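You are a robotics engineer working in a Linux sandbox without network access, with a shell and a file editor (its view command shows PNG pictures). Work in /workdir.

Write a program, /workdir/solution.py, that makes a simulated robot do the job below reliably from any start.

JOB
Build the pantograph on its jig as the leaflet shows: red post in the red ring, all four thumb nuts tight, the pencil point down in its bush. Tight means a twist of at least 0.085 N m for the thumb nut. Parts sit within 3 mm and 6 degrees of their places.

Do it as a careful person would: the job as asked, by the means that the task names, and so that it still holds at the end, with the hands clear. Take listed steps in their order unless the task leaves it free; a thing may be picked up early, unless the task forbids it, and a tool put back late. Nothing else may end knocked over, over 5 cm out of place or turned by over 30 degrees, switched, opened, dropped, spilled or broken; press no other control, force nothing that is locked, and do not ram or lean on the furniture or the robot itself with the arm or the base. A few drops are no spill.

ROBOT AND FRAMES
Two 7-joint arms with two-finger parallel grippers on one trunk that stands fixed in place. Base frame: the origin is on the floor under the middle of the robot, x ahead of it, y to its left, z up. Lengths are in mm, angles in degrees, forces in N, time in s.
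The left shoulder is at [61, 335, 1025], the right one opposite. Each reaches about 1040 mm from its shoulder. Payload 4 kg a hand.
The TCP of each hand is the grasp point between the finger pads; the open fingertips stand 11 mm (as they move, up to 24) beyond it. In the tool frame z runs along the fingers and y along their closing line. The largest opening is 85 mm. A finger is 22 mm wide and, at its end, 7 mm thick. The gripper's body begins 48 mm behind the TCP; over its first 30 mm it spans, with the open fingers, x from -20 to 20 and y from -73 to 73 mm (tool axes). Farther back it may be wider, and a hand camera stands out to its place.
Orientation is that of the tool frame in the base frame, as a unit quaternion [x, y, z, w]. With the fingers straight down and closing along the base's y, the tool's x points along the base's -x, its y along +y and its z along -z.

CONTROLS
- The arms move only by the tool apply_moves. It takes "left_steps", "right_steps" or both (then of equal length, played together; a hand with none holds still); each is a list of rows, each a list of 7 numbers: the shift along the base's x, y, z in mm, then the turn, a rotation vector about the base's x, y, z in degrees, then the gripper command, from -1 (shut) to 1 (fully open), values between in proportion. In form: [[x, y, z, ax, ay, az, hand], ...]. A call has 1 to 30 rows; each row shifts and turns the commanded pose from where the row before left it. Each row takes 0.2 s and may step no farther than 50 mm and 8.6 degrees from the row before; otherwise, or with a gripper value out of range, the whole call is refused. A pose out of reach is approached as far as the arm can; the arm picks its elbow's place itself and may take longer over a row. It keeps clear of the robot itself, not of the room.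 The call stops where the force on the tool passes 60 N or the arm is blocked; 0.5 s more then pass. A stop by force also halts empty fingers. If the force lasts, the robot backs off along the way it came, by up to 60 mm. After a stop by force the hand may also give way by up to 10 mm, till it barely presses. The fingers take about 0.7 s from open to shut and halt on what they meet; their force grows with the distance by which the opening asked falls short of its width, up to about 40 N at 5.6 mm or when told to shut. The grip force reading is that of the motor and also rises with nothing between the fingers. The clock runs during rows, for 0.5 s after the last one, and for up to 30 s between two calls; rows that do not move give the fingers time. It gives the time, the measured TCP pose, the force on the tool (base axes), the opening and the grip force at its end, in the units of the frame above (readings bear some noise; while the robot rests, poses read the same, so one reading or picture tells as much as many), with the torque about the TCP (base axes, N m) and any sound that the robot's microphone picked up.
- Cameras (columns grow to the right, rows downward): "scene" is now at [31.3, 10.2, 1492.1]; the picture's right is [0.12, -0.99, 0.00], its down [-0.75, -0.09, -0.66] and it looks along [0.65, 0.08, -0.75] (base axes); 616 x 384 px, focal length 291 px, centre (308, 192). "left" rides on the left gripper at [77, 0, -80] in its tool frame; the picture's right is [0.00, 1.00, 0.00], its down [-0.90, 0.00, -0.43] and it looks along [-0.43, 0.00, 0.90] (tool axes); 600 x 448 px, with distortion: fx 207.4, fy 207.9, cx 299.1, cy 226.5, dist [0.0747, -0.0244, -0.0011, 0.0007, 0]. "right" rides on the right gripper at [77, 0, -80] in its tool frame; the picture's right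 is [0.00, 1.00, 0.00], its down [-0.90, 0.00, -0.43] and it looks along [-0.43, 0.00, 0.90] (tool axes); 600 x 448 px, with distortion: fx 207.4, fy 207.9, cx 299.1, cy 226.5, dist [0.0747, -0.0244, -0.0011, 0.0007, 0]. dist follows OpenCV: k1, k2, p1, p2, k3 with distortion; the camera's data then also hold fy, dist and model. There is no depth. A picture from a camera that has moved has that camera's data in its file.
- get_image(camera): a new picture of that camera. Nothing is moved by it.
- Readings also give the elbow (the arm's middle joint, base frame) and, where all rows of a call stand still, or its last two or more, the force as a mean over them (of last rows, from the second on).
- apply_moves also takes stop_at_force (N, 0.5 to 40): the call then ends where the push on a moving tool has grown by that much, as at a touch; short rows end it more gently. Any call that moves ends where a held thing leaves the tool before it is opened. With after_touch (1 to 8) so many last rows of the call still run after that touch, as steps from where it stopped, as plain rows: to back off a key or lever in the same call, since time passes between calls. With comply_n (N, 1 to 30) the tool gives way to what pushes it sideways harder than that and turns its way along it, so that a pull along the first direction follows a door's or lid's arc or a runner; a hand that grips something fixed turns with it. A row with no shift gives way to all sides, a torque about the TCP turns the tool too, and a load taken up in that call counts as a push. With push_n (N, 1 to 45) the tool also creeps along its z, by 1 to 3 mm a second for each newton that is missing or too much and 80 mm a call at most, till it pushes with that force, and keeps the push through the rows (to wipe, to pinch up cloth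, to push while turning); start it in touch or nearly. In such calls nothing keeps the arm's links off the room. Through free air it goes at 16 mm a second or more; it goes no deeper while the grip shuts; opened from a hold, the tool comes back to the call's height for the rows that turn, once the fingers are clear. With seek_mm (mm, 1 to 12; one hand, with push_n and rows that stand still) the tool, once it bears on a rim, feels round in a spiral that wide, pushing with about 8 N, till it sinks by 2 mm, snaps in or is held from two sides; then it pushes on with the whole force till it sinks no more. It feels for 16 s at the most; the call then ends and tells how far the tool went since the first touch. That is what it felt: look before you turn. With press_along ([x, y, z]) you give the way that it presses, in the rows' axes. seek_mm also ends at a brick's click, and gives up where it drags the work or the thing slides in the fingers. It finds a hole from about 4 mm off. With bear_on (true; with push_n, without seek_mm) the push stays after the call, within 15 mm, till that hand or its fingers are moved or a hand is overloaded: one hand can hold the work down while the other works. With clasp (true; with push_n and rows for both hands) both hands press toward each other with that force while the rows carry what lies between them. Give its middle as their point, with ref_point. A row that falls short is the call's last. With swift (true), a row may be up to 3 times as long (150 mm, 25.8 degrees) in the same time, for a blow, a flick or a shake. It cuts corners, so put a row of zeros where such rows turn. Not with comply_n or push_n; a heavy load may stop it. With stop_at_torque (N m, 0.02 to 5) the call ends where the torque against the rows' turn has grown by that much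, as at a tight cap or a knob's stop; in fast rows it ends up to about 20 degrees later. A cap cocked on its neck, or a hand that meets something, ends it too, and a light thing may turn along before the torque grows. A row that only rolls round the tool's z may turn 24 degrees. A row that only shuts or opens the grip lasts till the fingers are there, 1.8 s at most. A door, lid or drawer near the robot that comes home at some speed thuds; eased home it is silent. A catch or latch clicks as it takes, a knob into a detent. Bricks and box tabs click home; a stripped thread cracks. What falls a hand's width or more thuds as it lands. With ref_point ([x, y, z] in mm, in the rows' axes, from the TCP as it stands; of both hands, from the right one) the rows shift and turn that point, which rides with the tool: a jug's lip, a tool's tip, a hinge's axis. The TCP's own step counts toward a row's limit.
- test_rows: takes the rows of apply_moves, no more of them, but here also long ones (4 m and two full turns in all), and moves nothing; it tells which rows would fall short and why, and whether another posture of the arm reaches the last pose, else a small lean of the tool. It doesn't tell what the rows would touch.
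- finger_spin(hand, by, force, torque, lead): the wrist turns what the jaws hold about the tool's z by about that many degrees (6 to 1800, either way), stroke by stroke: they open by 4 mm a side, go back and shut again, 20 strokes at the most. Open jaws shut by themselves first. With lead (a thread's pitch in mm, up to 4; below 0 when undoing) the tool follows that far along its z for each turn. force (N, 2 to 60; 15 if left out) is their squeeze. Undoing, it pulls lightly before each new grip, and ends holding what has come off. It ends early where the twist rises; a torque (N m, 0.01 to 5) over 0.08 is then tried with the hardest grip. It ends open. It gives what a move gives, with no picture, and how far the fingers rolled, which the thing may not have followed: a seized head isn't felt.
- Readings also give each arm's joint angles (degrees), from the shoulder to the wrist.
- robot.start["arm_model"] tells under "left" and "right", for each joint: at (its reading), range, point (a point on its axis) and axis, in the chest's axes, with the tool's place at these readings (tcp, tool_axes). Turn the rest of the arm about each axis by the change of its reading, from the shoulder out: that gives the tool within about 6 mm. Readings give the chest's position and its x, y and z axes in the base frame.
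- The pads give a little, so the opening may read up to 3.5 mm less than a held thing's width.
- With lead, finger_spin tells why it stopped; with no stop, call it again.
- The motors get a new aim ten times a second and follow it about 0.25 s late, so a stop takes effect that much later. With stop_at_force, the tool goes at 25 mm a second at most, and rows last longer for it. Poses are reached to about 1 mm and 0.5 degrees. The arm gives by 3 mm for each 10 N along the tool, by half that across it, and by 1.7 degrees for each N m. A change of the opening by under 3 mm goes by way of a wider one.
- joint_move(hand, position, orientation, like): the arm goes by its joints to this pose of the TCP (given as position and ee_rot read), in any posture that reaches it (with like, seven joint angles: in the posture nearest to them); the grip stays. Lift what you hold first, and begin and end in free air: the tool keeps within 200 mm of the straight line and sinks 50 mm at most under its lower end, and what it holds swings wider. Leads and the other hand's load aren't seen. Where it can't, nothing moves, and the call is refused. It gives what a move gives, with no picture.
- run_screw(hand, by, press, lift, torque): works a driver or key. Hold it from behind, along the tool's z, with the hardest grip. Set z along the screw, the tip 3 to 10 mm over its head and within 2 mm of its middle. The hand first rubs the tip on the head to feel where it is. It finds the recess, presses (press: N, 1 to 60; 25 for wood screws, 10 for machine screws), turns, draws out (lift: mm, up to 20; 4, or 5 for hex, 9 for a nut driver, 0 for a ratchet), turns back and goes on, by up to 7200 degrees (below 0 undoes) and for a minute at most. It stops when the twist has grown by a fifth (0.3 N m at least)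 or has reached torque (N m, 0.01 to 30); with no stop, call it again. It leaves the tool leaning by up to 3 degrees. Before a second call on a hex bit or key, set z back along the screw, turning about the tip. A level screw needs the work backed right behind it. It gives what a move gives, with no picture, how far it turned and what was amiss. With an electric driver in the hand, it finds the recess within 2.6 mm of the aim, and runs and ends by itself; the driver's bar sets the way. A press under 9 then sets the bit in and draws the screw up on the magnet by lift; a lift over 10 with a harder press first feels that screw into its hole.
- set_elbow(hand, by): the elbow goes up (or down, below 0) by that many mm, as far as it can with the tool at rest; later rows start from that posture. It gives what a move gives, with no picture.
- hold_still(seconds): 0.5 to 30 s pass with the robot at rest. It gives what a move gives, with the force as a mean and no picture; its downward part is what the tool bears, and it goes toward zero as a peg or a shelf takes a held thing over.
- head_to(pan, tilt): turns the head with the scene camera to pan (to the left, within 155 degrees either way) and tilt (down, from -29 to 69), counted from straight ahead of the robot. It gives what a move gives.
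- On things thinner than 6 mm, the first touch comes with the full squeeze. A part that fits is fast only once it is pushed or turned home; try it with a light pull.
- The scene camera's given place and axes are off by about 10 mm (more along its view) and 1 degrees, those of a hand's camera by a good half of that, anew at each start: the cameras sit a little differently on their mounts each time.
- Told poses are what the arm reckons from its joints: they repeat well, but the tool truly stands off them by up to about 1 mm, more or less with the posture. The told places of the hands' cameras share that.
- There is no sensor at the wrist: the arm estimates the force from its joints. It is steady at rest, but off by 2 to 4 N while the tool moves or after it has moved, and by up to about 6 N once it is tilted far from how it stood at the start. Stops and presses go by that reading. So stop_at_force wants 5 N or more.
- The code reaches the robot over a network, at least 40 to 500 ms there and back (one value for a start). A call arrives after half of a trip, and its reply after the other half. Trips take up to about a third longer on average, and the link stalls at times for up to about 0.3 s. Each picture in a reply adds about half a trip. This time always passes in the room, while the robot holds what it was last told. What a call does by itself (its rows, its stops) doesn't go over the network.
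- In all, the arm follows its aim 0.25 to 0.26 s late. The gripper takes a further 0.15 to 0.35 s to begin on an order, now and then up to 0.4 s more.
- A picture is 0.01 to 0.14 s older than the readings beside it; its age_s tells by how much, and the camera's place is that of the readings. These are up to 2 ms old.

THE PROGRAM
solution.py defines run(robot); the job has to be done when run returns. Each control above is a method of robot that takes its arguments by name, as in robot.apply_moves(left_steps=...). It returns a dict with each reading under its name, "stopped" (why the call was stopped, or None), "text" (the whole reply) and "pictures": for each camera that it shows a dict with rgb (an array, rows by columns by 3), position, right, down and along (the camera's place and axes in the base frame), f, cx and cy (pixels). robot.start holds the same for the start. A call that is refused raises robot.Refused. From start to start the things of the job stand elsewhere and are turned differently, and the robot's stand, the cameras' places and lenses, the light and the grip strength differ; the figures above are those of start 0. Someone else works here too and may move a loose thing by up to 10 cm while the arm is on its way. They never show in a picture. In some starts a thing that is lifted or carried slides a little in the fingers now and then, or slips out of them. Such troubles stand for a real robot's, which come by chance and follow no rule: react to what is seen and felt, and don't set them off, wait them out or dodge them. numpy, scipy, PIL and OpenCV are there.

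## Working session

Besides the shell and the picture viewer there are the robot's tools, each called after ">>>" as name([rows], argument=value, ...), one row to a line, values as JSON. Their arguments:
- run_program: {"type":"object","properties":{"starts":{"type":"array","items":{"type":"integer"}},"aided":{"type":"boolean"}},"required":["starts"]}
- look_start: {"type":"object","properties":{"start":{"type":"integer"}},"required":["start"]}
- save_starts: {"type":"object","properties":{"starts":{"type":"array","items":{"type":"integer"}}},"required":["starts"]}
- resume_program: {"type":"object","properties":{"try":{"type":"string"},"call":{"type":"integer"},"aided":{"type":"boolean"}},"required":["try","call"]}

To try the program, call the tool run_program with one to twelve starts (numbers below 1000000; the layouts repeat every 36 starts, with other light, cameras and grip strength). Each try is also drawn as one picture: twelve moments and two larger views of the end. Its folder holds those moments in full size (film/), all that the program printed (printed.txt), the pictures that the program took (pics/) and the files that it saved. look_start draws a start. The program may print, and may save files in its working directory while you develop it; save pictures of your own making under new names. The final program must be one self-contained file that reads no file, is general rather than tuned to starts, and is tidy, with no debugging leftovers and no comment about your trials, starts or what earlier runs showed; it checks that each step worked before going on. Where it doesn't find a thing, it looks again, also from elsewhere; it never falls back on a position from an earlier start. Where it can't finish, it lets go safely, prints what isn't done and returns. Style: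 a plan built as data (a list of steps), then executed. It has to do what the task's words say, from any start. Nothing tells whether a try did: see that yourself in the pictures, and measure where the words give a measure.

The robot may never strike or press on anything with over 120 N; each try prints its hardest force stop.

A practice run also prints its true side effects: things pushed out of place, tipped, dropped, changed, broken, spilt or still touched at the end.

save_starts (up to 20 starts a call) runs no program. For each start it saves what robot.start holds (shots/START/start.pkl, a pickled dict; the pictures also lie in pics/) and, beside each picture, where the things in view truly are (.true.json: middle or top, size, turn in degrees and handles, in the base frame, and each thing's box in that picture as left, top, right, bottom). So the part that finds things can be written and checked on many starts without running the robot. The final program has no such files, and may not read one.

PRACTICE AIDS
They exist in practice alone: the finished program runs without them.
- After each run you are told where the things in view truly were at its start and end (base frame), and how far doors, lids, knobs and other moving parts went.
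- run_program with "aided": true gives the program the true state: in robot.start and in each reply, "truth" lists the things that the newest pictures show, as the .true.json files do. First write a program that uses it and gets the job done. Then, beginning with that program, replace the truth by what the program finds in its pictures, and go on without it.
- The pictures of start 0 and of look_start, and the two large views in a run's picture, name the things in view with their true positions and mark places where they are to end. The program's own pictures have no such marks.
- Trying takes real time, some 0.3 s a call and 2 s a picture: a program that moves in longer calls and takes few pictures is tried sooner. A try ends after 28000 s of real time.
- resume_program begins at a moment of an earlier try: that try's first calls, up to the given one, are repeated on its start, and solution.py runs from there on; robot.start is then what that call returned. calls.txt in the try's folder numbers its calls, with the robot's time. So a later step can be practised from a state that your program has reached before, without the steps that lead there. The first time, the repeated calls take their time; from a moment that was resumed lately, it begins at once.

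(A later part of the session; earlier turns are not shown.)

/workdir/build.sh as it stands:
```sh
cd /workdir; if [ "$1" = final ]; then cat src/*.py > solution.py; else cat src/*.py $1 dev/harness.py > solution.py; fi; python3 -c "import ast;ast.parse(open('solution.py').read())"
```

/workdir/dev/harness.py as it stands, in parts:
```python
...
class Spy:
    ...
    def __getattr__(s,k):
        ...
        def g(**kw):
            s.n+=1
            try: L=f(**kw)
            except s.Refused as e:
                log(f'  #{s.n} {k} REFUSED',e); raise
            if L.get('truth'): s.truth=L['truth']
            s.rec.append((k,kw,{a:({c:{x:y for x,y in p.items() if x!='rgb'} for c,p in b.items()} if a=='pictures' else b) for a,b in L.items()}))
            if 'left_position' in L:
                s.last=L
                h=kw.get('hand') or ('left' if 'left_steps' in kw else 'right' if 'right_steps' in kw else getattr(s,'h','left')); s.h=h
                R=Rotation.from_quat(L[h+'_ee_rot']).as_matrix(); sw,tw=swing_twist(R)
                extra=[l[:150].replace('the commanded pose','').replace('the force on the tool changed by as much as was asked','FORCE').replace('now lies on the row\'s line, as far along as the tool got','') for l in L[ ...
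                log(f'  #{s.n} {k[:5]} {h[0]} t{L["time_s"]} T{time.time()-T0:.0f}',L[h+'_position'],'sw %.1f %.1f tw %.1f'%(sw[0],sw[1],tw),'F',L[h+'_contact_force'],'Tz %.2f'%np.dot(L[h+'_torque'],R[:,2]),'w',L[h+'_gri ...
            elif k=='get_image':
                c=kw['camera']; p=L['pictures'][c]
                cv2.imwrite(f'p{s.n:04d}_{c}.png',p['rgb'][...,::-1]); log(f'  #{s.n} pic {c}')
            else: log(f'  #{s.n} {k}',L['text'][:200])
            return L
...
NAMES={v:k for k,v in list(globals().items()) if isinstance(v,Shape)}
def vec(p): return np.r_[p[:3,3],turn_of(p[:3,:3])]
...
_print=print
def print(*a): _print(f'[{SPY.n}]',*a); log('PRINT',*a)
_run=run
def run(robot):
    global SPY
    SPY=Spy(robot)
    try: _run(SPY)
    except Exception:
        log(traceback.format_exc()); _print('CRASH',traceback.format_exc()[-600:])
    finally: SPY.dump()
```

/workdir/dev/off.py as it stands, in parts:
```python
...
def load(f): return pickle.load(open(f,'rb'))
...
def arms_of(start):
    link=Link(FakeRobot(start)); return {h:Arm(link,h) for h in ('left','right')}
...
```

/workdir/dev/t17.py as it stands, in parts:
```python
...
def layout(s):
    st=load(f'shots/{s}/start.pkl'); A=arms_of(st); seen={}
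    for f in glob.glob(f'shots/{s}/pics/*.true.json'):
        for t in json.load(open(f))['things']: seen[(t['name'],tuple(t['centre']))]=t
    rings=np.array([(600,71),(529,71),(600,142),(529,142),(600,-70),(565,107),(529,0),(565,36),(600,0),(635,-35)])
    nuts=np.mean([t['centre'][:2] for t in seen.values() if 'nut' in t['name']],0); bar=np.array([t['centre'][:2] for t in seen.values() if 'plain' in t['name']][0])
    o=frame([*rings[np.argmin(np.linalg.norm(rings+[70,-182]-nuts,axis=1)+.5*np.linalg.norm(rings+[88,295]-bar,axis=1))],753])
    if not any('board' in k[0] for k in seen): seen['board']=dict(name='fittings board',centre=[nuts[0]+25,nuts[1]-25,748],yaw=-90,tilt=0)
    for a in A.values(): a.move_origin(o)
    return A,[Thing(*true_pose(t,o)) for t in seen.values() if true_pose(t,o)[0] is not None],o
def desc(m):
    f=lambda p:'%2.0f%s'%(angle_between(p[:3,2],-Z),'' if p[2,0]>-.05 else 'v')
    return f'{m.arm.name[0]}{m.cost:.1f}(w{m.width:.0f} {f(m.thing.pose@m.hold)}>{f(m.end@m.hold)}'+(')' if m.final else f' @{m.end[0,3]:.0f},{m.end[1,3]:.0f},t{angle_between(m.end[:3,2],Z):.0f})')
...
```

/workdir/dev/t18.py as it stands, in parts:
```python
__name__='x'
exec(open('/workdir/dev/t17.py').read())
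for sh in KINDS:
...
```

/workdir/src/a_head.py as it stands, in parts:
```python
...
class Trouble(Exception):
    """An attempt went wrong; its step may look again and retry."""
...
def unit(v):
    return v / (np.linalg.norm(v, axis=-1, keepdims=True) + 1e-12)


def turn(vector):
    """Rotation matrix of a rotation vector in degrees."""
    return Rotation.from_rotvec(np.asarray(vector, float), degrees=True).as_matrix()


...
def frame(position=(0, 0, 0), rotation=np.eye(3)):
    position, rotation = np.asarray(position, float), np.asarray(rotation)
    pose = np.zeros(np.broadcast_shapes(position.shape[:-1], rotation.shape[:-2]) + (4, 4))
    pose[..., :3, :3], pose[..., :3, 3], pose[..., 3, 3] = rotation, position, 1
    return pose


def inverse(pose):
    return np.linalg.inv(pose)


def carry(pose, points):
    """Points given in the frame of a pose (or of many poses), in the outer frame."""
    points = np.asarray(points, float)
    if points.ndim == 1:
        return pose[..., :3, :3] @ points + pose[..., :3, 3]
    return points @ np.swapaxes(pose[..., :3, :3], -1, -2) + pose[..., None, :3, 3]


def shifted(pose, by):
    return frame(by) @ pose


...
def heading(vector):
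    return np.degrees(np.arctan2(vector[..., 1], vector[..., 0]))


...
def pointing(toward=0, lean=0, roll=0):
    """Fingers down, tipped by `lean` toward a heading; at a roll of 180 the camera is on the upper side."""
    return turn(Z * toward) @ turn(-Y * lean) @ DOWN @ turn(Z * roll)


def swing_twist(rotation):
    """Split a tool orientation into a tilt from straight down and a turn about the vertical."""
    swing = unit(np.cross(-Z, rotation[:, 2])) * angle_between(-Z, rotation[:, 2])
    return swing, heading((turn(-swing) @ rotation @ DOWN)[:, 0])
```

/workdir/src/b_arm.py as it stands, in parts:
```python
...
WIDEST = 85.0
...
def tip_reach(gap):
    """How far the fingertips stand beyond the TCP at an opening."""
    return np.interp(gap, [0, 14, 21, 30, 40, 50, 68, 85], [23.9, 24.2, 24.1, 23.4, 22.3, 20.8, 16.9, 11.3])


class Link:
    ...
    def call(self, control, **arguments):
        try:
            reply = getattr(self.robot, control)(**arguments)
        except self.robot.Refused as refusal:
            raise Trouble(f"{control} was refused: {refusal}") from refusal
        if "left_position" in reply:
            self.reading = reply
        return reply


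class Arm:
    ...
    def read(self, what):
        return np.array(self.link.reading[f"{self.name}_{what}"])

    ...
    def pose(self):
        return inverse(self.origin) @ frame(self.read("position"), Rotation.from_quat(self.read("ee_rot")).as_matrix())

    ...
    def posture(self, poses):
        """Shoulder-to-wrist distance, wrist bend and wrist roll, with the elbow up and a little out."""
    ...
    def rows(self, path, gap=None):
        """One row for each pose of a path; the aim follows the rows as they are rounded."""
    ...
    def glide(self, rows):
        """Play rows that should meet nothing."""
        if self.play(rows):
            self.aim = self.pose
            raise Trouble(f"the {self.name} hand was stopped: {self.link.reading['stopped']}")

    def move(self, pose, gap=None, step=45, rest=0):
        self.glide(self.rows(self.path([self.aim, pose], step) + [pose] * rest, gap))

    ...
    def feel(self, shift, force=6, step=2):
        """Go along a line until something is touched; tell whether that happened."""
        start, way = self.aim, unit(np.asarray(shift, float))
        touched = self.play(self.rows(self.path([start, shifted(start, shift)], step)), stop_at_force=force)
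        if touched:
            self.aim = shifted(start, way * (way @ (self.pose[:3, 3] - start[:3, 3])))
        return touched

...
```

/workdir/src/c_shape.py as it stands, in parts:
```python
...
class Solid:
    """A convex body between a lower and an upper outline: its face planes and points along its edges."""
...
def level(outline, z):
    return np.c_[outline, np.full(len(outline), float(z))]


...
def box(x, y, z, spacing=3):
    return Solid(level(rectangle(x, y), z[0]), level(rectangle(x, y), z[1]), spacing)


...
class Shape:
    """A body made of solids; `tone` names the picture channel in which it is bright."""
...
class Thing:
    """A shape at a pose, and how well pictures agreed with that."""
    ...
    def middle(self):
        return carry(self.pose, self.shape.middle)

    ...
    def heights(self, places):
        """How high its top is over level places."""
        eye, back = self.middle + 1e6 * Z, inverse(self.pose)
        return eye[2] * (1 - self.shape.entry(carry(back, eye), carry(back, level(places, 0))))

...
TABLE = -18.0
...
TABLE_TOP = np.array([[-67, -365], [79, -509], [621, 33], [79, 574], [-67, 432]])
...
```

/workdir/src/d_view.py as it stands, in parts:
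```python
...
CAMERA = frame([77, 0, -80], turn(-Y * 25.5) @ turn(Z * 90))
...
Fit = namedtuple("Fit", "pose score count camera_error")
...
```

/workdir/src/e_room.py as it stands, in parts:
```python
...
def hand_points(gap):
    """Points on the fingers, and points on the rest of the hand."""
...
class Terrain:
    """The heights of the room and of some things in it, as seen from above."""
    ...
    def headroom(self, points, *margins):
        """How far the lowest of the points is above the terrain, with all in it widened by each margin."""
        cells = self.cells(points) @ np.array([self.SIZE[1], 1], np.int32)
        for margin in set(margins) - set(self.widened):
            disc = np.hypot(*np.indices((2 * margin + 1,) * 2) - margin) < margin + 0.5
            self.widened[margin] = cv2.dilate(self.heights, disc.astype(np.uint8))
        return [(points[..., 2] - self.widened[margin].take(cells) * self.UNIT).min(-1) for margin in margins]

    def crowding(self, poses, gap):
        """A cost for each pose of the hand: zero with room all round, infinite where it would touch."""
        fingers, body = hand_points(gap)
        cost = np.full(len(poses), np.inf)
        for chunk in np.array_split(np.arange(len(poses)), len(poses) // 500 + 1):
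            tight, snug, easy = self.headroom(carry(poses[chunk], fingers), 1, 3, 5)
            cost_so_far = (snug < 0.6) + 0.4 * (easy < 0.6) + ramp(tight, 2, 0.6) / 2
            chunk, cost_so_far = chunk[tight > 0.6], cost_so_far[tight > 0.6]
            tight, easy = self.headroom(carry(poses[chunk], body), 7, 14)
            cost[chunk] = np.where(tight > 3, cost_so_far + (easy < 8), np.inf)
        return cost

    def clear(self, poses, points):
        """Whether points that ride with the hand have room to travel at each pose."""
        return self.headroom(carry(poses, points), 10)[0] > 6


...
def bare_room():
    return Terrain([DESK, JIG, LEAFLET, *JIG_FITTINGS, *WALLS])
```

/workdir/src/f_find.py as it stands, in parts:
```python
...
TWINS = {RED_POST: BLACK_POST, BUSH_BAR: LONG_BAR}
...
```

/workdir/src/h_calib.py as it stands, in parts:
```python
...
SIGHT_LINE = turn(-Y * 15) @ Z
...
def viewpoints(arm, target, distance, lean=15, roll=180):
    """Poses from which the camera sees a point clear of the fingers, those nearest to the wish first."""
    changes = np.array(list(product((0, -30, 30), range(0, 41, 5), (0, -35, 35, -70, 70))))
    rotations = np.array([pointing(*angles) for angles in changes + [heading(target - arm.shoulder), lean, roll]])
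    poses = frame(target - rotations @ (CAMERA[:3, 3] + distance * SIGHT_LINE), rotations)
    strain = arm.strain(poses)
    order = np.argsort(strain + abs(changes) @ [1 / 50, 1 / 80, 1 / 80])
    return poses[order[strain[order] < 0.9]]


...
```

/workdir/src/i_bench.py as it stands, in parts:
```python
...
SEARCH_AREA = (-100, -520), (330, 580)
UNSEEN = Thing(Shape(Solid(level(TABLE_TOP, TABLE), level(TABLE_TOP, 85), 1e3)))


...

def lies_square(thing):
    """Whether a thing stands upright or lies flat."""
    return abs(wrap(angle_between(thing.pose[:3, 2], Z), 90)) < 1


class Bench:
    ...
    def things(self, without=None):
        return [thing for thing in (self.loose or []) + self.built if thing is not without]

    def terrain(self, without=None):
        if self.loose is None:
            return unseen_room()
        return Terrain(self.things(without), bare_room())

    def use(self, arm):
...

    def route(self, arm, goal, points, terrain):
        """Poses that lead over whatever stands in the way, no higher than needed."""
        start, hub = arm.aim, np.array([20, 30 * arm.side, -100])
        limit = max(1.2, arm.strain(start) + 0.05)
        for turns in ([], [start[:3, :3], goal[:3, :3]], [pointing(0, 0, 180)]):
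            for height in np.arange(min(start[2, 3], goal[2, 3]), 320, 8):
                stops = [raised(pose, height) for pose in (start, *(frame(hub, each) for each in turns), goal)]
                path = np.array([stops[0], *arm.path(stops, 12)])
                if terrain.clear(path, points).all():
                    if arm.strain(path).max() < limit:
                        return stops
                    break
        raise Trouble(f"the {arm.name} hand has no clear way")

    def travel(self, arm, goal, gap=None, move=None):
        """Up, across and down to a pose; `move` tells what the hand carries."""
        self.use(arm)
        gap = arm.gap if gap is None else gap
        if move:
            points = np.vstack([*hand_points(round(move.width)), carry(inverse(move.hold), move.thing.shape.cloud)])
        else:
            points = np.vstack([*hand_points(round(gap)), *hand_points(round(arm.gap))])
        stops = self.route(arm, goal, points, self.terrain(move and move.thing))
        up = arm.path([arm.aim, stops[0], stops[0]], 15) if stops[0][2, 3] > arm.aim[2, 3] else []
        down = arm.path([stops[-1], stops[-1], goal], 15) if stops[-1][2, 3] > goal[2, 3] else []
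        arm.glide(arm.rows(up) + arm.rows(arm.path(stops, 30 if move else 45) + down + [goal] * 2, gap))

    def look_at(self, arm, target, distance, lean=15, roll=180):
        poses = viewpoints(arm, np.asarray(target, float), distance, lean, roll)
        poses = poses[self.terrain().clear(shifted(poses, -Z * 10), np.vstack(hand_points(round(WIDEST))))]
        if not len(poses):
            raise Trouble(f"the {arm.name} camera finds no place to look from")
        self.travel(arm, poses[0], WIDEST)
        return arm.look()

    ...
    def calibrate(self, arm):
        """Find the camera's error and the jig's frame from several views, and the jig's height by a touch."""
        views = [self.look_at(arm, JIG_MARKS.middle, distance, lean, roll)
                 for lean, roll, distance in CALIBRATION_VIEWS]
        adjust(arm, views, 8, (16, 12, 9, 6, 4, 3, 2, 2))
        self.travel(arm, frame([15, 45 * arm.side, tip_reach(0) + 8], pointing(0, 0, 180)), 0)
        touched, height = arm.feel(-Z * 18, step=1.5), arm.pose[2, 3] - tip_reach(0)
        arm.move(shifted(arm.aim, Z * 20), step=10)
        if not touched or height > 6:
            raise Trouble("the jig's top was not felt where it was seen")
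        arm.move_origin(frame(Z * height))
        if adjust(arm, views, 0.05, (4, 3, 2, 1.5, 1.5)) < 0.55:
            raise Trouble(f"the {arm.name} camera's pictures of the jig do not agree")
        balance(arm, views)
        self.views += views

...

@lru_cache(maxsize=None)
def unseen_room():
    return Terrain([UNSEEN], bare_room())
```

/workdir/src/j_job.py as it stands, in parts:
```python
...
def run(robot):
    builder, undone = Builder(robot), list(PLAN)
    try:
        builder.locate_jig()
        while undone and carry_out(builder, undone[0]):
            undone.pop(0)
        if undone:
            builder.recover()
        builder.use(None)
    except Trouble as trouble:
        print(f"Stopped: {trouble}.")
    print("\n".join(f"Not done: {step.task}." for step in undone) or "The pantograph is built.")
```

```bash
cd /workdir && python3 - <<'E'
def sub(f,a,b):
    s=open(f).read(); assert s.count(a)==1,(f,a,s.count(a)); open(f,'w').write(s.replace(a,b))
sub('src/h_calib.py','''    changes = np.array(list(product((0, -30, 30), range(0, 41, 5), (0, -35, 35, -70, 70))))
    rotations = np.array([pointing(*angles) for angles in changes + [heading(target - arm.shoulder), lean, roll]])
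    poses = frame(target - rotations @ (CAMERA[:3, 3] + distance * SIGHT_LINE), rotations)
    strain = arm.strain(poses)
    order = np.argsort(strain + abs(changes) @ [1 / 50, 1 / 80, 1 / 80])
''','''    changes = np.array(list(product((0, -30, 30), range(-10, 41, 5), (0, -35, 35, -70, 70), (0, 25, 50))))
    toward, lean, roll, distance = (changes + [heading(target - arm.shoulder), lean, roll, distance]).T[..., None]
    rotations = pointing(toward, lean, roll)
    poses = frame(target - np.einsum("nij,nj->ni", rotations, CAMERA[:3, 3] + distance * SIGHT_LINE), rotations)
    strain = arm.strain(poses)
    order = np.argsort(strain + abs(changes) @ [1 / 50, 1 / 80, 1 / 80, 1 / 100])
''')
sub('src/i_bench.py','''UNSEEN = Thing(Shape(Solid(level(TABLE_TOP, TABLE), level(TABLE_TOP, 85), 1e3)))
''','''UNSEEN = [Thing(Shape(box((-67, 260), y, (TABLE, top), 1e3))) for y, top in (((-520, 580), 46), ((-520, -130), 75))]
''')
sub('src/i_bench.py','''        if self.loose is None:
            return unseen_room()
        return Terrain(self.things(without), bare_room())
''','''        return Terrain(self.things(without), unseen_room() if self.loose is None else bare_room())
''')
sub('src/i_bench.py','return Terrain([UNSEEN], bare_room())','return Terrain(UNSEEN, bare_room())')
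E
cat > dev/mock.py <<'E'
__name__='x'
exec(open('/workdir/dev/t17.py').read())
class Mock:
    class Refused(Exception): pass
    def __init__(s,st,o):
        s.start=st; s.r=dict(st); s.t=0; s.n=0; s.o=o; s.b=None; s.pics=0; s.loaded=False
        s.aim={h:frame(st[h+'_position'],Rotation.from_quat(st[h+'_ee_rot']).as_matrix()) for h in('left','right')}
        s.A=arms_of(st); s.worst=0
    def reply(s,stopped=None):
        s.n+=1; s.t+=.8; s.r=dict(s.r,stopped=stopped,text=''); return s.r
    def apply_moves(s,**k):
        h='left' if 'left_steps' in k else 'right'; rows=k[h+'_steps']; assert 1<=len(rows)<=30; stopped=None
        for row in rows:
            P=s.aim[h]; roll=np.linalg.norm(row[:3])<.01 and np.linalg.norm(np.cross(unit(np.array(row[3:6])),P[:3,2]))<.02
            assert np.linalg.norm(row[:3])<=50 and np.linalg.norm(row[3:6])<=(24 if roll else 8.6),row
            Q=frame(P[:3,3]+row[:3],turn(row[3:6])@P[:3,:3]); s.t+=.2
            if 'stop_at_force' in k and row[6]==-1 and not s.b.carried and Q[2,3]-tip_reach(0)<752.5: stopped='force'; break
            s.aim[h]=Q; st,be,ro=s.A[h].posture(Q); assert abs(ro-s.A[h].posture(P)[2])<60,('roll jump',ro); s.worst=max(s.worst,s.A[h].strain(Q))
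        P=s.aim[h]; gap=(rows[-1][6]+1)/2*85; w=max(gap,s.b.carried.width if s.b.carried else 20.8 if gap>1 and gap<20 else 0)
        s.r=dict(s.r); s.r.update({h+'_position':P[:3,3],h+'_ee_rot':Rotation.from_matrix(P[:3,:3]).as_quat(),h+'_gripper_width':w,h+'_joint angles':[0]*6+[s.A[h].posture(P)[2]],h+'_torque':[0,0,.25*(gap<1)]})
        return s.reply(stopped)
    def hold_still(s,seconds): s.t+=seconds; return s.reply()
    def get_image(s,camera):
        C=s.aim[camera]@CAMERA; s.pics+=1; s.t+=.5
        return dict(pictures={camera:dict(s.start['pictures'][camera],position=C[:3,3],right=C[:3,0],down=C[:3,1],along=C[:3,2])})
def fit(model,pose,views,*a,**k): return Fit(pose,.9 - .01*pose[2,3]/100,100,np.eye(4))
def balance(*a): pass
class Votes:
    def __init__(s,*a): pass
_B=Builder
class Builder(_B):
    def __init__(s,r): super().__init__(r); r.b=s
    def look_closer(s,thing,search,views):
        arm = s.arms[int(thing.middle[1] < 60)]
        [s.look_at(arm, thing.middle, 160, lean, roll) for lean, roll in ((20, 110), (35, 180), (20, 250))]
    def pick(s,m):
        if VERB: print('   ',NAMES[m.thing.shape],desc(m),round(s.link.robot.t))
        super().pick(m)
VERB=len(sys.argv)==2
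for s in map(int,sys.argv[1:]):
    t0=time.time(); A,loose,o=layout(s); M=Mock(load(f'shots/{s}/start.pkl'),o)
    def find_jig(arm): arm.move(viewpoints(arm,np.array([640,50,753.]),340)[0]); return o
    def find(se,votes,known): return [t for t in loose if TWINS.get(t.shape,t.shape) is se.shape and not any(np.linalg.norm(t.middle-b.middle)<7 for b in M.b.built)]
    print('start',s,end=' '); run(M); print(f'   sim {M.t:.0f}s calls {M.n} pics {M.pics} strain {M.worst:.2f} cpu {time.time()-t0:.0f}',flush=True)
E
timeout 500 python3 dev/mock.py 0
```

```text
start 0     RED_POST r7.1(w14  0> 0 @24,-43,t90) 99
    RED_POST l3.9(w14 45v>45) 123
    BLACK_POST r1.9(w14 30v>30v) 156
    BLACK_POST r1.7(w14 23>23) 189
    BLACK_POST r7.6(w7 15v>15v @12,-50,t0) 220
Trying to set a black post in the right pocket: the right hand has no clear way.
    LONG_BAR l0.0(w20  0> 0) 277
    SHORT_BAR l0.1(w20  0> 0) 303
    SHORT_BAR l0.2(w20  0> 0) 329
    BUSH_BAR l0.3(w20  8> 8) 354
    NUT r0.0(w21  0> 0) 381
    NUT l0.1(w21  8> 8) 498
    NUT r0.1(w21  8> 8) 609
    NUT r0.9(w21 23>23) 725
    PENCIL r0.2(w8 15>15) 932
The pantograph is built.
   sim 968s calls 321 pics 97 strain 1.17 cpu 46
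```

```bash
cd /workdir && python3 - <<'E'
s=open('dev/mock.py').read()
s=s.replace("    def pick(s,m):","""    def route(s,arm,goal,points,terrain):
        try: return super().route(arm,goal,points,terrain)
        except Trouble:
            print('   NOWAY',sys._getframe(2).f_code.co_name,vec(arm.aim)[:3],swing_twist(arm.aim[:3,:3]),np.array(arm.posture(arm.aim)),'->',goal[:3,3],swing_twist(goal[:3,:3]),np.array(arm.posture(goal)),[terrain.headroom(carry(p,points),10)[0] for p in (arm.aim,goal)]); raise
    def pick(s,m):""")
open('dev/mock.py','w').write(s)
E
(timeout 570 python3 dev/mock.py 0 3 6 10 15 19 20 24 28 > /tmp/a.txt 2>&1 & timeout 570 python3 dev/mock.py 21 30 2 17 18 23 31 34 > /tmp/b.txt 2>&1; wait; cat /tmp/a.txt /tmp/b.txt | cut -c1-330)
```

```text
start 0    NOWAY put [ 210.5 -263.8   32.3] (array([-10.24, -10.95,   0.  ]), np.float64(-43.040988547918865)) [720.66  75.67 114.43] -> [ 10.83 -45.3   56.34] (array([-14.49,  -3.88,   0.  ]), np.float64(-75.00000000000001)) [689.6   82.92  55.37] [np.float64(-20.04294928426637), np.float64(6.0)]
Trying to set a black post in the right pocket: the right hand has no clear way.
   NOWAY put [ 210.5 -263.8   32.3] (array([-10.24, -10.95,   0.  ]), np.float64(-43.040988547918865)) [720.66  75.67 114.43] -> [ 81.76 -96.64  56.34] (array([-10.61, -10.61,   0.  ]), np.float64(-45.00000000000002)) [675.79  71.34  88.26] [np.float64(-20.04294928426637), np.float64(6.0)]
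The pantograph is built.
   sim 968s calls 321 pics 97 strain 1.17 cpu 53
start 3 The pantograph is built.
   sim 949s calls 314 pics 91 strain 0.57 cpu 37
start 6 The pantograph is built.
   sim 962s calls 320 pics 93 strain 0.93 cpu 42
start 10 The pantograph is built.
   sim 936s calls 311 pics 88 strain 0.65 cpu 32
start 15 The pantograph is built.
   sim 820s calls 285 pics 86 strain 0.91 cpu 24
start 19 The pantograph is built.
   sim 937s calls 311 pics 88 strain 1.07 cpu 40
start 20 The pantograph is built.
   sim 941s calls 312 pics 88 strain 0.62 cpu 38
start 24 Traceback (most recent call last):
  File "/workdir/dev/mock.py", line 48, in <module>
    print('start',s,end=' '); run(M); print(f'   sim {M.t:.0f}s calls {M.n} pics {M.pics} strain {M.worst:.2f} cpu {time.time()-t0:.0f}',flush=True)
                              ~~~^^^
  File "<string>", line 1464, in run
  File "<string>", line 1180, in locate_jig
  File "<string>", line 221, in move
  File "<string>", line 216, in glide
  File "<string>", line 206, in play
  File "<string>", line 112, in call
  File "/workdir/dev/mock.py", line 18, in apply_moves
    s.aim[h]=Q; st,be,ro=s.A[h].posture(Q); assert abs(ro-s.A[h].posture(P)[2])<60,('roll jump',ro); s.worst=max(s.worst,s.A[h].strain(Q))
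                                                   ^^^^^^^^^^^^^^^^^^^^^^^^^^^^^^^
AssertionError: ('roll jump', np.float64(-179.39606210420027))
start 21 The pantograph is built.
   sim 945s calls 315 pics 88 strain 0.59 cpu 50
start 30 The pantograph is built.
   sim 908s calls 302 pics 86 strain 0.59 cpu 36
start 2 The pantograph is built.
   sim 898s calls 297 pics 86 strain 0.57 cpu 29
start 17 Trying to set the red post in the red ring: there is no room to grip the red post.
The pantograph is built.
   sim 813s calls 286 pics 94 strain 0.54 cpu 40
start 18 Traceback (most recent call last):
  File "/workdir/dev/mock.py", line 48, in <module>
    print('start',s,end=' '); run(M); print(f'   sim {M.t:.0f}s calls {M.n} pics {M.pics} strain {M.worst:.2f} cpu {time.time()-t0:.0f}',flush=True)
                              ~~~^^^
  File "<string>", line 1464, in run
  File "<string>", line 1180, in locate_jig
  File "<string>", line 221, in move
  File "<string>", line 216, in glide
  File "<string>", line 206, in play
  File "<string>", line 112, in call
  File "/workdir/dev/mock.py", line 18, in apply_moves
    s.aim[h]=Q; st,be,ro=s.A[h].posture(Q); assert abs(ro-s.A[h].posture(P)[2])<60,('roll jump',ro); s.worst=max(s.worst,s.A[h].strain(Q))
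                                                   ^^^^^^^^^^^^^^^^^^^^^^^^^^^^^^^
AssertionError: ('roll jump', np.float64(-177.033802993532))
```

```bash
cd /workdir && python3 - <<'E'
s=open('src/i_bench.py').read()
a=s.index('    def route('); b=s.index('    def travel(')
s=s[:a]+'''    def route(self, arm, goal, points, terrain):
        """Poses that arch over whatever stands in the way, no higher than needed; by way of the jig if need be."""
        start = arm.aim
        hub, limit = [20, 30 * arm.side, max(start[2, 3], goal[2, 3])], max(1.2, arm.strain(start) + 0.05)
        for turns in ([], [start[:3, :3], goal[:3, :3]], [pointing(0, 0, 180)]):
            path = np.array([start, *arm.path([start, *(frame(hub, each) for each in turns), goal], 30)])
            lifts = np.maximum(terrain.shortfall(path, points), 0)
            path[:, 2, 3] = arch(path[:, 2, 3] + ndimage.maximum_filter1d(lifts, 3))
            if lifts.max() < 200 and arm.strain(path).max() < limit:
                return list(path)
        raise Trouble(f"the {arm.name} hand has no clear way")

'''+s[b:]
s=s.replace('''arm.path([arm.aim, stops[0], stops[0]], 15) if stops[0][2, 3] > arm.aim[2, 3] else []''','''arm.path([arm.aim, stops[0], stops[0]], 15) if stops[0][2, 3] > arm.aim[2, 3] + 1 else []''')
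s=s.replace('''        down = arm.path([stops[-1], stops[-1], goal], 15) if stops[-1][2, 3] > goal[2, 3] else []
        arm.glide(arm.rows(up) + arm.rows(arm.path(stops, 30 if move else 45) + down + [goal] * 2, gap))
''','''        down = arm.path([stops[-1], stops[-1], goal], 15) if stops[-1][2, 3] > goal[2, 3] + 1 else []
        arm.glide(arm.rows(up) + arm.rows(arm.path(stops) + down + [goal] * 2, gap))
''')
s=s.replace('''poses = poses[self.terrain().clear(shifted(poses, -Z * 10), np.vstack(hand_points(round(WIDEST))))]''','''poses = poses[self.terrain().shortfall(poses, np.vstack(hand_points(round(WIDEST)))) < -8]''')
s=s.replace('''def lies_square(''','''def arch(heights):
    """The lowest line over some heights that never bends upward."""
    corners = [0]
    while corners[-1] < len(heights) - 1:
        rises = heights[corners[-1] + 1:] - heights[corners[-1]]
        corners.append(corners[-1] + 1 + np.argmax(rises / np.arange(1, len(rises) + 1)))
    return np.interp(np.arange(len(heights)), corners, heights[corners])


def lies_square(''')
open('src/i_bench.py','w').write(s)
s=open('src/e_room.py').read()
a=s.index('    def clear('); b=s.index('@lru_cache(maxsize=None)\ndef bare_room')
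s=s[:a]+'''    def shortfall(self, poses, points):
        """How much higher each pose would have to be for points that ride with the hand to pass with room."""
        return 8 - self.headroom(carry(poses, points), 10)[0]


'''+s[b:]
open('src/e_room.py','w').write(s)
s=open('dev/mock.py').read().replace("assert abs(ro-s.A[h].posture(P)[2])<60,","assert s.n<4 or abs(ro-s.A[h].posture(P)[2])<60,").replace("s.worst=max(s.worst,s.A[h].strain(Q))","s.worst=max(s.worst,s.A[h].strain(Q)*(s.n>3))")
open('dev/mock.py','w').write(s)
E
(timeout 570 python3 dev/mock.py 0 24 18 23 31 34 1 4 > /tmp/a.txt 2>&1 & timeout 570 python3 dev/mock.py 5 7 8 11 12 13 14 16 > /tmp/b.txt 2>&1; wait; cat /tmp/a.txt /tmp/b.txt | cut -c1-330)
```

```text
start 0 The pantograph is built.
   sim 986s calls 324 pics 90 strain 1.13 cpu 48
start 24 The pantograph is built.
   sim 1046s calls 328 pics 88 strain 0.76 cpu 28
start 18    NOWAY pick [-7.  69.3 93.1] (array([-11.58, -22.18,   0.  ]), np.float64(122.4404917800133)) [473.67  24.04 -10.68] -> [124.74 409.26  52.42] (array([ 5.3,  5.3, -0. ]), np.float64(135.0)) [700.72  83.47  41.58] [np.float64(55.44851660409357), np.float64(-1910.4749414841076)]
Trying to lay the long bar with the bush on the far post and the right post: the left hand has no clear way.
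The pantograph is built.
   sim 973s calls 318 pics 96 strain 0.60 cpu 31
start 23 Trying to set the red post in the red ring: there is no room to grip the red post.
The pantograph is built.
   sim 947s calls 305 pics 94 strain 0.58 cpu 37
start 31 The pantograph is built.
   sim 818s calls 282 pics 86 strain 0.92 cpu 30
start 34 The pantograph is built.
   sim 841s calls 295 pics 88 strain 0.93 cpu 44
start 1 The pantograph is built.
   sim 948s calls 312 pics 88 strain 0.58 cpu 27
start 4 Trying to set the red post in the red ring: there is no room to grip the red post.
The pantograph is built.
   sim 820s calls 284 pics 94 strain 0.54 cpu 41
start 5 The pantograph is built.
   sim 814s calls 283 pics 86 strain 0.91 cpu 48
start 7 The pantograph is built.
   sim 901s calls 296 pics 86 strain 0.55 cpu 26
start 8    NOWAY pick [-165.  -507.   247.5] (array([-0.05,  0.01,  0.  ]), np.float64(-119.95157345049736)) [448.86  67.7   52.86] -> [  41.94 -350.91   54.03] (array([ 35.24, -12.83,   0.  ]), np.float64(-110.00000000000003)) [491.73  33.26 108.71] [np.float64(923.7738768842729), np.float64(-1692.8155866985671)]
Trying to set the red post in the red ring: the right hand has no clear way.
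The pantograph is built.
   sim 836s calls 286 pics 94 strain 0.91 cpu 32
start 11 The pantograph is built.
   sim 944s calls 311 pics 88 strain 0.59 cpu 27
start 12 Trying to set the red post in the red ring: there is no room to grip the red post.
The pantograph is built.
   sim 918s calls 301 pics 94 strain 0.65 cpu 38
start 13 The pantograph is built.
   sim 946s calls 311 pics 88 strain 0.69 cpu 28
start 14 The pantograph is built.
   sim 925s calls 302 pics 86 strain 0.59 cpu 27
start 16    NOWAY pick [-200.  -471.   247.5] (array([ 0.01, -0.01,  0.  ]), np.float64(-119.99419220707651)) [449.    67.71  52.94] -> [ 158.23 -301.83   54.87] (array([12.72, -7.95,  0.  ]), np.float64(-122.0)) [661.58  58.48  50.56] [np.float64(923.7854774035209), np.float64(-1894.9237569903098)]
Trying to set the red post in the red ring: the right hand has no clear way.
The pantograph is built.
   sim 941s calls 304 pics 94 strain 0.58 cpu 26
```

```bash
cd /workdir && python3 - <<'E'
def sub(f,a,b):
    s=open(f).read(); assert s.count(a)==1,(f,a,s.count(a)); open(f,'w').write(s.replace(a,b))
sub('src/e_room.py','body), 7, 14)','body), 8, 15)')
sub('src/e_room.py','points), 10)[0]','points), 7)[0]')
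sub('src/i_bench.py','''        if move:
            points = np.vstack([*hand_points(round(move.width)), carry(inverse(move.hold), move.thing.shape.cloud)])
        else:
            points = np.vstack([*hand_points(round(gap)), *hand_points(round(arm.gap))])
''','''        points = np.vstack(hand_points(round(move.width if move else gap)))
        if move:
            points = np.vstack([points, carry(inverse(move.hold), move.thing.shape.cloud)])
''')
sub('src/j_job.py','''    print("\\n".join(f"Not done: {step.task}." for step in undone) or "The pantograph is built.")''','''    print(f"Not done: {'; '.join(step.task for step in undone)}." if undone else "The pantograph is built.")''')
s=open('dev/harness.py').read().replace("def print(*a): _print(f'[{SPY.n}]',*a);","def print(*a): _print(f'[{SPY.n}]',a[0][:130]);")
open('dev/harness.py','w').write(s)
E
timeout 300 python3 dev/mock.py 8 18 | cut -c1-300; bash build.sh
```

```text
start 8    NOWAY put [  43.3 -347.2   12.1] (array([ 35.23, -12.83,   0.  ]), np.float64(-109.95780503895705)) [491.86  29.76 115.02] -> [-23.08  -0.    39.59] (array([ -0. , -52.5,   0. ]), np.float64(-3.4281848478063165e-31)) [498.9   60.39  38.95] [np.float64(-1734.7077885037827), np.float64(6.0)
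Trying to set the red post in the red ring: the right hand has no clear way.
The pantograph is built.
   sim 853s calls 296 pics 96 strain 0.91 cpu 44
start 18 The pantograph is built.
   sim 970s calls 316 pics 88 strain 0.60 cpu 30
```

>>> run_program(starts=[0,4,9,12,17,23], aided=true)

```text
start 0: the program ran to its end; ended at 1282 s after 446 calls; force stops 0; side effects: none; picture: runs/016_start0/film.png
truly, at the start (base frame, mm): black post middle [697.0, -283.0, 758.0], turned -75.0 degrees; black post middle [814.0, -196.0, 758.0], turned -178.0 degrees; black post middle [618.0, -70.0, 758.0], turned -61.0 degrees; red tracer post middle [617.0, -266.0, 742.0], turned -170.0 degrees; plain long bar middle [696.0, 370.0, 752.0], turned -173.0 degrees; short bar middle [701.0, 324.0, 752.0], turned -173.0 degrees; short bar middle [706.0, 278.0, 752.0], turned -173.0 degrees; long bar with bush middle [698.0, 416.0, 759.0], turned -173.0 degrees; short yellow pencil middle [784.0, -158.0, 782.0], turned -89.0 degrees; thumb nut middle [585.0, -135.0, 761.0], turned -89.0 degrees; thumb nut middle [635.0, -134.0, 761.0], turned -89.0 degrees; thumb nut middle [685.0, -133.0, 761.0], turned -89.0 degrees; thumb nut middle [735.0, -132.0, 761.0], turned -89.0 degrees; fittings board middle [685.0, -158.0, 748.0], turned -89.0 degrees
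truly, at the end (base frame, mm): black post middle [684.0, 124.0, 762.0], turned -93.0 degrees; black post middle [684.0, 18.0, 762.0], turned 177.0 degrees; black post middle [769.0, 71.0, 762.0], turned 177.0 degrees; plain long bar middle [684.0, 125.0, 766.0], turned 148.0 degrees; short bar middle [642.0, 44.0, 766.0], turned 148.0 degrees; short bar middle [641.0, 98.0, 772.0], turned -148.0 degrees; long bar with bush middle [685.0, 19.0, 779.0], turned -148.0 degrees; short yellow pencil middle [599.0, -34.0, 795.0], turned -65.0 degrees; thumb nut middle [684.0, 124.0, 782.0], turned -65.0 degrees; thumb nut middle [600.0, 71.0, 782.0], turned -81.0 degrees; thumb nut middle [684.0, 18.0, 782.0], turned -79.0 degrees; thumb nut middle [769.0, 71.0, 782.0], turned -92.0 degrees; bar rest middle [698.0, 347.0, 742.0], turned -83.0 degrees
[85] Trying to set the red post in the red ring: the red post does not sit in its place.
[446] The pantograph is built.

start 4: the program ran to its end; ended at 578 s after 222 calls; force stops 0; side effects: none; picture: runs/016_start4/film.png
truly, at the start (base frame, mm): black post middle [555.0, -279.0, 758.0], turned -3.0 degrees; black post middle [666.0, -252.0, 758.0], turned -7.0 degrees; black post middle [704.0, -226.0, 758.0], turned 40.0 degrees; red tracer post middle [758.0, -260.0, 742.0], turned -169.0 degrees; plain long bar middle [615.0, 362.0, 752.0], turned -167.0 degrees; short bar middle [625.0, 317.0, 752.0], turned -167.0 degrees; short bar middle [636.0, 272.0, 752.0], turned -167.0 degrees; long bar with bush middle [612.0, 409.0, 759.0], turned -167.0 degrees; short yellow pencil middle [723.0, -138.0, 782.0], turned -90.0 degrees; thumb nut middle [524.0, -111.0, 761.0], turned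 -90.0 degrees; thumb nut middle [574.0, -111.0, 761.0], turned -90.0 degrees; thumb nut middle [624.0, -111.0, 761.0], turned -90.0 degrees; thumb nut middle [674.0, -111.0, 761.0], turned -90.0 degrees; fittings board middle [624.0, -136.0, 748.0], turned -90.0 degrees; bar rest middle [620.0, 340.0, 742.0], turned -77.0 degrees; leaflet middle [848.0, 106.0, 868.0], turned -90.0 degrees
truly, at the end (base frame, mm): black post middle [555.0, -279.0, 758.0], turned -3.0 degrees; black post middle [666.0, -252.0, 758.0], turned -7.0 degrees; black post middle [704.0, -226.0, 758.0], turned 40.0 degrees; red tracer post middle [758.0, -260.0, 742.0], turned -169.0 degrees; plain long bar middle [615.0, 362.0, 752.0], turned -167.0 degrees; short bar middle [625.0, 317.0, 752.0], turned -167.0 degrees; short bar middle [636.0, 272.0, 752.0], turned -167.0 degrees; long bar with bush middle [612.0, 409.0, 759.0], turned -167.0 degrees; thumb nut middle [524.0, -111.0, 761.0], turned -90.0 degrees; bar rest middle [620.0, 340.0, 742.0], turned -77.0 degrees; fittings board middle [624.0, -136.0, 748.0], turned -90.0 degrees
[55] Trying to set the red post in the red ring: there is no room to grip the red post.
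[94] Trying to set the red post in the red ring: there is no room to grip the red post.
[121] Trying to set the red post in the red ring: there is no room to grip the red post.
[160] Trying to set the red post in the red ring: there is no room to grip the red post.
[187] Trying to set the red post in the red ring: there is no room to grip the red post.
[219] Trying to set the red post in the red ring: the right hand has no clear way.
[222] Not done: set the red post in the red ring; set a black post in the far pocket; set a black post in the left pocket; set a black p

start 9: the program ran to its end; ended at 646 s after 296 calls; force stops 0; side effects: none; picture: runs/016_start9/film.png
truly, at the start (base frame, mm): black post middle [568.0, -221.0, 758.0], turned 25.0 degrees; black post middle [697.0, -240.0, 758.0], turned -137.0 degrees; black post middle [654.0, -259.0, 758.0], turned -58.0 degrees; red tracer post middle [682.0, -70.0, 749.0], turned 64.0 degrees; plain long bar middle [685.0, 373.0, 752.0], turned 163.0 degrees; short bar middle [671.0, 329.0, 752.0], turned 163.0 degrees; short bar middle [658.0, 285.0, 752.0], turned 163.0 degrees; long bar with bush middle [706.0, 414.0, 759.0], turned 163.0 degrees; short yellow pencil middle [793.0, -138.0, 782.0], turned -90.0 degrees; thumb nut middle [594.0, -111.0, 761.0], turned -90.0 degrees; thumb nut middle [644.0, -111.0, 761.0], turned -90.0 degrees; thumb nut middle [694.0, -111.0, 761.0], turned -90.0 degrees; thumb nut middle [744.0, -111.0, 761.0], turned -90.0 degrees; bar rest middle [678.0, 351.0, 742.0], turned -107.0 degrees; fittings board middle [694.0, -136.0, 748.0], turned -90.0 degrees
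truly, at the end (base frame, mm): black post middle [770.0, 72.0, 762.0], turned 90.0 degrees; black post middle [685.0, 19.0, 762.0], turned -180.0 degrees; black post middle [684.0, 124.0, 762.0], turned -90.0 degrees; red tracer post middle [600.0, 71.0, 762.0], turned 89.0 degrees; plain long bar middle [684.0, 124.0, 766.0], turned 148.0 degrees; short bar middle [642.0, 45.0, 766.0], turned 149.0 degrees; short bar middle [642.0, 98.0, 772.0], turned -148.0 degrees; long bar with bush middle [685.0, 19.0, 779.0], turned -148.0 degrees; short yellow pencil middle [793.0, -138.0, 782.0], turned -90.0 degrees; thumb nut middle [594.0, -111.0, 761.0], turned -90.0 degrees; thumb nut middle [644.0, -111.0, 761.0], turned -90.0 degrees; thumb nut middle [600.0, 71.0, 782.0], turned -59.0 degrees; bar rest middle [678.0, 351.0, 742.0], turned -107.0 degrees
[238] Trying to screw a thumb nut tight on the ring post: the left hand was stopped: stopped in row 19 (left hand): the held thing left 
[249] Trying to screw a thumb nut tight on the ring post: the left hand was stopped: stopped in row 13 (left hand): the held thing left 
[260] Trying to screw a thumb nut tight on the ring post: the left hand was stopped: stopped in row 14 (left hand): the held thing left 
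[271] Trying to screw a thumb nut tight on the ring post: the left hand was stopped: stopped in row 6 (left hand): the held thing left t
[282] Trying to screw a thumb nut tight on the ring post: the left hand was stopped: stopped in row 8 (left hand): the held thing left t
[293] Trying to screw a thumb nut tight on the ring post: the left hand was stopped: stopped in row 4 (left hand): the held thing left t
[296] Not done: screw a thumb nut tight on the ring post; screw a thumb nut tight on the left post; screw a thumb nut tight on the right

start 12: the program ran to its end; ended at 685 s after 255 calls; force stops 0; side effects: none; picture: runs/016_start12/film.png
truly, at the start (base frame, mm): black post middle [586.0, -302.0, 758.0], turned -130.0 degrees; black post middle [527.0, -290.0, 758.0], turned -176.0 degrees; black post middle [493.0, -80.0, 758.0], turned -73.0 degrees; red tracer post middle [706.0, -267.0, 742.0], turned 74.0 degrees; plain long bar middle [623.0, 311.0, 752.0], turned -165.0 degrees; short bar middle [635.0, 266.0, 752.0], turned -165.0 degrees; short bar middle [647.0, 222.0, 752.0], turned -165.0 degrees; long bar with bush middle [619.0, 357.0, 759.0], turned -165.0 degrees; short yellow pencil middle [723.0, -208.0, 782.0], turned -90.0 degrees; thumb nut middle [524.0, -181.0, 761.0], turned -90.0 degrees; thumb nut middle [574.0, -181.0, 761.0], turned -90.0 degrees; thumb nut middle [624.0, -181.0, 761.0], turned -90.0 degrees; thumb nut middle [674.0, -181.0, 761.0], turned -90.0 degrees; bar rest middle [629.0, 288.0, 742.0], turned -75.0 degrees; fittings board middle [624.0, -206.0, 748.0], turned -90.0 degrees; leaflet middle [848.0, 36.0, 868.0], turned -90.0 degrees
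truly, at the end (base frame, mm): black post middle [586.0, -302.0, 758.0], turned -130.0 degrees; black post middle [527.0, -290.0, 758.0], turned -176.0 degrees; black post middle [493.0, -80.0, 758.0], turned -73.0 degrees; plain long bar middle [623.0, 311.0, 752.0], turned -165.0 degrees; short bar middle [635.0, 266.0, 752.0], turned -165.0 degrees; short bar middle [647.0, 222.0, 752.0], turned -165.0 degrees; long bar with bush middle [619.0, 357.0, 759.0], turned -165.0 degrees; short yellow pencil middle [723.0, -208.0, 782.0], turned -90.0 degrees; thumb nut middle [524.0, -181.0, 761.0], turned -90.0 degrees; thumb nut middle [574.0, -181.0, 761.0], turned -90.0 degrees; thumb nut middle [624.0, -181.0, 761.0], turned -90.0 degrees; thumb nut middle [674.0, -181.0, 761.0], turned -90.0 degrees; bar rest middle [629.0, 288.0, 742.0], turned -75.0 degrees; fittings board middle [624.0, -206.0, 748.0], turned -90.0 degrees
[62] Trying to set the red post in the red ring: there is no room to grip the red post.
[96] Trying to set the red post in the red ring: there is no room to grip the red post.
[123] Trying to set the red post in the red ring: there is no room to grip the red post.
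[185] Trying to set the red post in the red ring: the red post does not sit in its place.
[218] Trying to set the red post in the red ring: no loose red post is to be seen.
[252] Trying to set the red post in the red ring: no loose red post is to be seen.
[255] Not done: set the red post in the red ring; set a black post in the far pocket; set a black post in the left pocket; set a black p

start 17: the program ran to its end; ended at 1163 s after 539 calls; force stops 0; side effects: none; picture: runs/016_start17/film.png
truly, at the start (base frame, mm): black post middle [682.0, -239.0, 758.0], turned 111.0 degrees; black post middle [734.0, -249.0, 758.0], turned 121.0 degrees; black post middle [508.0, 248.0, 758.0], turned -4.0 degrees; red tracer post middle [764.0, -155.0, 742.0], turned -64.0 degrees; plain long bar middle [623.0, 362.0, 752.0], turned 177.0 degrees; short bar middle [621.0, 316.0, 752.0], turned 177.0 degrees; short bar middle [618.0, 270.0, 752.0], turned 177.0 degrees; long bar with bush middle [634.0, 408.0, 759.0], turned 177.0 degrees; short yellow pencil middle [723.0, -138.0, 782.0], turned -90.0 degrees; thumb nut middle [524.0, -111.0, 761.0], turned -90.0 degrees; thumb nut middle [574.0, -111.0, 761.0], turned -90.0 degrees; thumb nut middle [624.0, -111.0, 761.0], turned -90.0 degrees; thumb nut middle [674.0, -111.0, 761.0], turned -90.0 degrees; fittings board middle [624.0, -136.0, 748.0], turned -90.0 degrees; bar rest middle [622.0, 339.0, 742.0], turned -93.0 degrees
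truly, at the end (base frame, mm): black post middle [698.0, 71.0, 762.0], turned 90.0 degrees; black post middle [613.0, 124.0, 762.0], turned -180.0 degrees; black post middle [622.0, -1.0, 760.0], turned -2.0 degrees; red tracer post middle [764.0, -155.0, 742.0], turned -64.0 degrees; plain long bar middle [613.0, 124.0, 766.0], turned 148.0 degrees; short bar middle [571.0, 45.0, 769.0], turned 148.0 degrees; short bar middle [571.0, 44.0, 763.0], turned 149.0 degrees; long bar with bush middle [635.0, 408.0, 759.0], turned 177.0 degrees; short yellow pencil middle [723.0, -138.0, 782.0], turned -90.0 degrees; thumb nut middle [524.0, -111.0, 761.0], turned -90.0 degrees; thumb nut middle [574.0, -111.0, 761.0], turned -90.0 degrees; thumb nut middle [624.0, -111.0, 761.0], turned -90.0 degrees; thumb nut middle [674.0, -111.0, 761.0], turned -90.0 degrees; bar rest middle [623.0, 339.0, 742.0], turned -93.0 degrees; fittings board middle [624.0, -136.0, 748.0], turned -90.0 degrees
[55] Trying to set the red post in the red ring: there is no room to grip the red post.
[82] Trying to set the red post in the red ring: there is no room to grip the red post.
[109] Trying to set the red post in the red ring: there is no room to grip the red post.
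[151] Trying to set a black post in the far pocket: the left camera finds no place to look from.
[210] Trying to set a black post in the right pocket: no loose black post is to be seen.
[237] Trying to set a black post in the right pocket: no loose black post is to be seen.
[314] Trying to lay a short bar on the red post and the right post: the short bar does not sit in its place.
[353] Trying to lay a short bar on the red post and the right post: the short bar does not go in.
[403] Trying to lay a short bar on the red post and the right post: the short bar does not sit in its place.
[442] Trying to lay a short bar on the red post and the right post: the short bar does not go in.
[492] Trying to lay a short bar on the red post and the right post: the short bar does not sit in its place.
[536] Trying to lay a short bar on the red post and the right post: the short bar does not sit in its place.
[539] Not done: lay a short bar on the red post and the right post; lay a short bar on the red post and the left post; lay the long bar

start 23: the program ran to its end; ended at 354 s after 135 calls; force stops 0; side effects: none; picture: runs/016_start23/film.png
truly, at the start (base frame, mm): black post middle [631.0, -249.0, 758.0], turned 147.0 degrees; black post middle [733.0, -274.0, 758.0], turned -173.0 degrees; black post middle [561.0, -86.0, 758.0], turned 35.0 degrees; red tracer post middle [809.0, -264.0, 742.0], turned 174.0 degrees; plain long bar middle [701.0, 384.0, 752.0], turned -169.0 degrees; short bar middle [710.0, 339.0, 752.0], turned -169.0 degrees; short bar middle [719.0, 293.0, 752.0], turned -169.0 degrees; long bar with bush middle [700.0, 430.0, 759.0], turned -169.0 degrees; short yellow pencil middle [787.0, -195.0, 782.0], turned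 -108.0 degrees; thumb nut middle [607.0, -107.0, 761.0], turned -108.0 degrees; thumb nut middle [654.0, -122.0, 761.0], turned -108.0 degrees; thumb nut middle [702.0, -138.0, 761.0], turned -108.0 degrees; thumb nut middle [749.0, -154.0, 761.0], turned -108.0 degrees; fittings board middle [694.0, -162.0, 748.0], turned -108.0 degrees; bar rest middle [706.0, 361.0, 742.0], turned -79.0 degrees; leaflet middle [919.0, 106.0, 868.0], turned -90.0 degrees
truly, at the end (base frame, mm): black post middle [631.0, -249.0, 758.0], turned 147.0 degrees; black post middle [733.0, -274.0, 758.0], turned -173.0 degrees; red tracer post middle [809.0, -264.0, 742.0], turned 174.0 degrees; plain long bar middle [701.0, 384.0, 752.0], turned -169.0 degrees; short bar middle [710.0, 339.0, 752.0], turned -169.0 degrees; short bar middle [719.0, 293.0, 752.0], turned -169.0 degrees; long bar with bush middle [700.0, 430.0, 759.0], turned -169.0 degrees; short yellow pencil middle [787.0, -195.0, 782.0], turned -108.0 degrees; thumb nut middle [607.0, -107.0, 761.0], turned -108.0 degrees; thumb nut middle [654.0, -122.0, 761.0], turned -108.0 degrees; thumb nut middle [702.0, -138.0, 761.0], turned -108.0 degrees; thumb nut middle [749.0, -154.0, 761.0], turned -108.0 degrees; fittings board middle [694.0, -162.0, 748.0], turned -108.0 degrees; bar rest middle [706.0, 361.0, 742.0], turned -79.0 degrees; leaflet middle [919.0, 106.0, 868.0], turned -90.0 degrees
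[63] Trying to set the red post in the red ring: there is no room to grip the red post.
[97] Trying to set the red post in the red ring: there is no room to grip the red post.
[127] Trying to set the red post in the red ring: the right hand has no clear way.
[129] Trying to set the red post in the red ring: the right hand has no clear way.
[131] Trying to set the red post in the red ring: the right hand has no clear way.
[133] Trying to set the red post in the red ring: the right hand has no clear way.
[135] Stopped: the right hand has no clear way.
[135] Not done: set the red post in the red ring; set a black post in the far pocket; set a black post in the left pocket; set a black p
```

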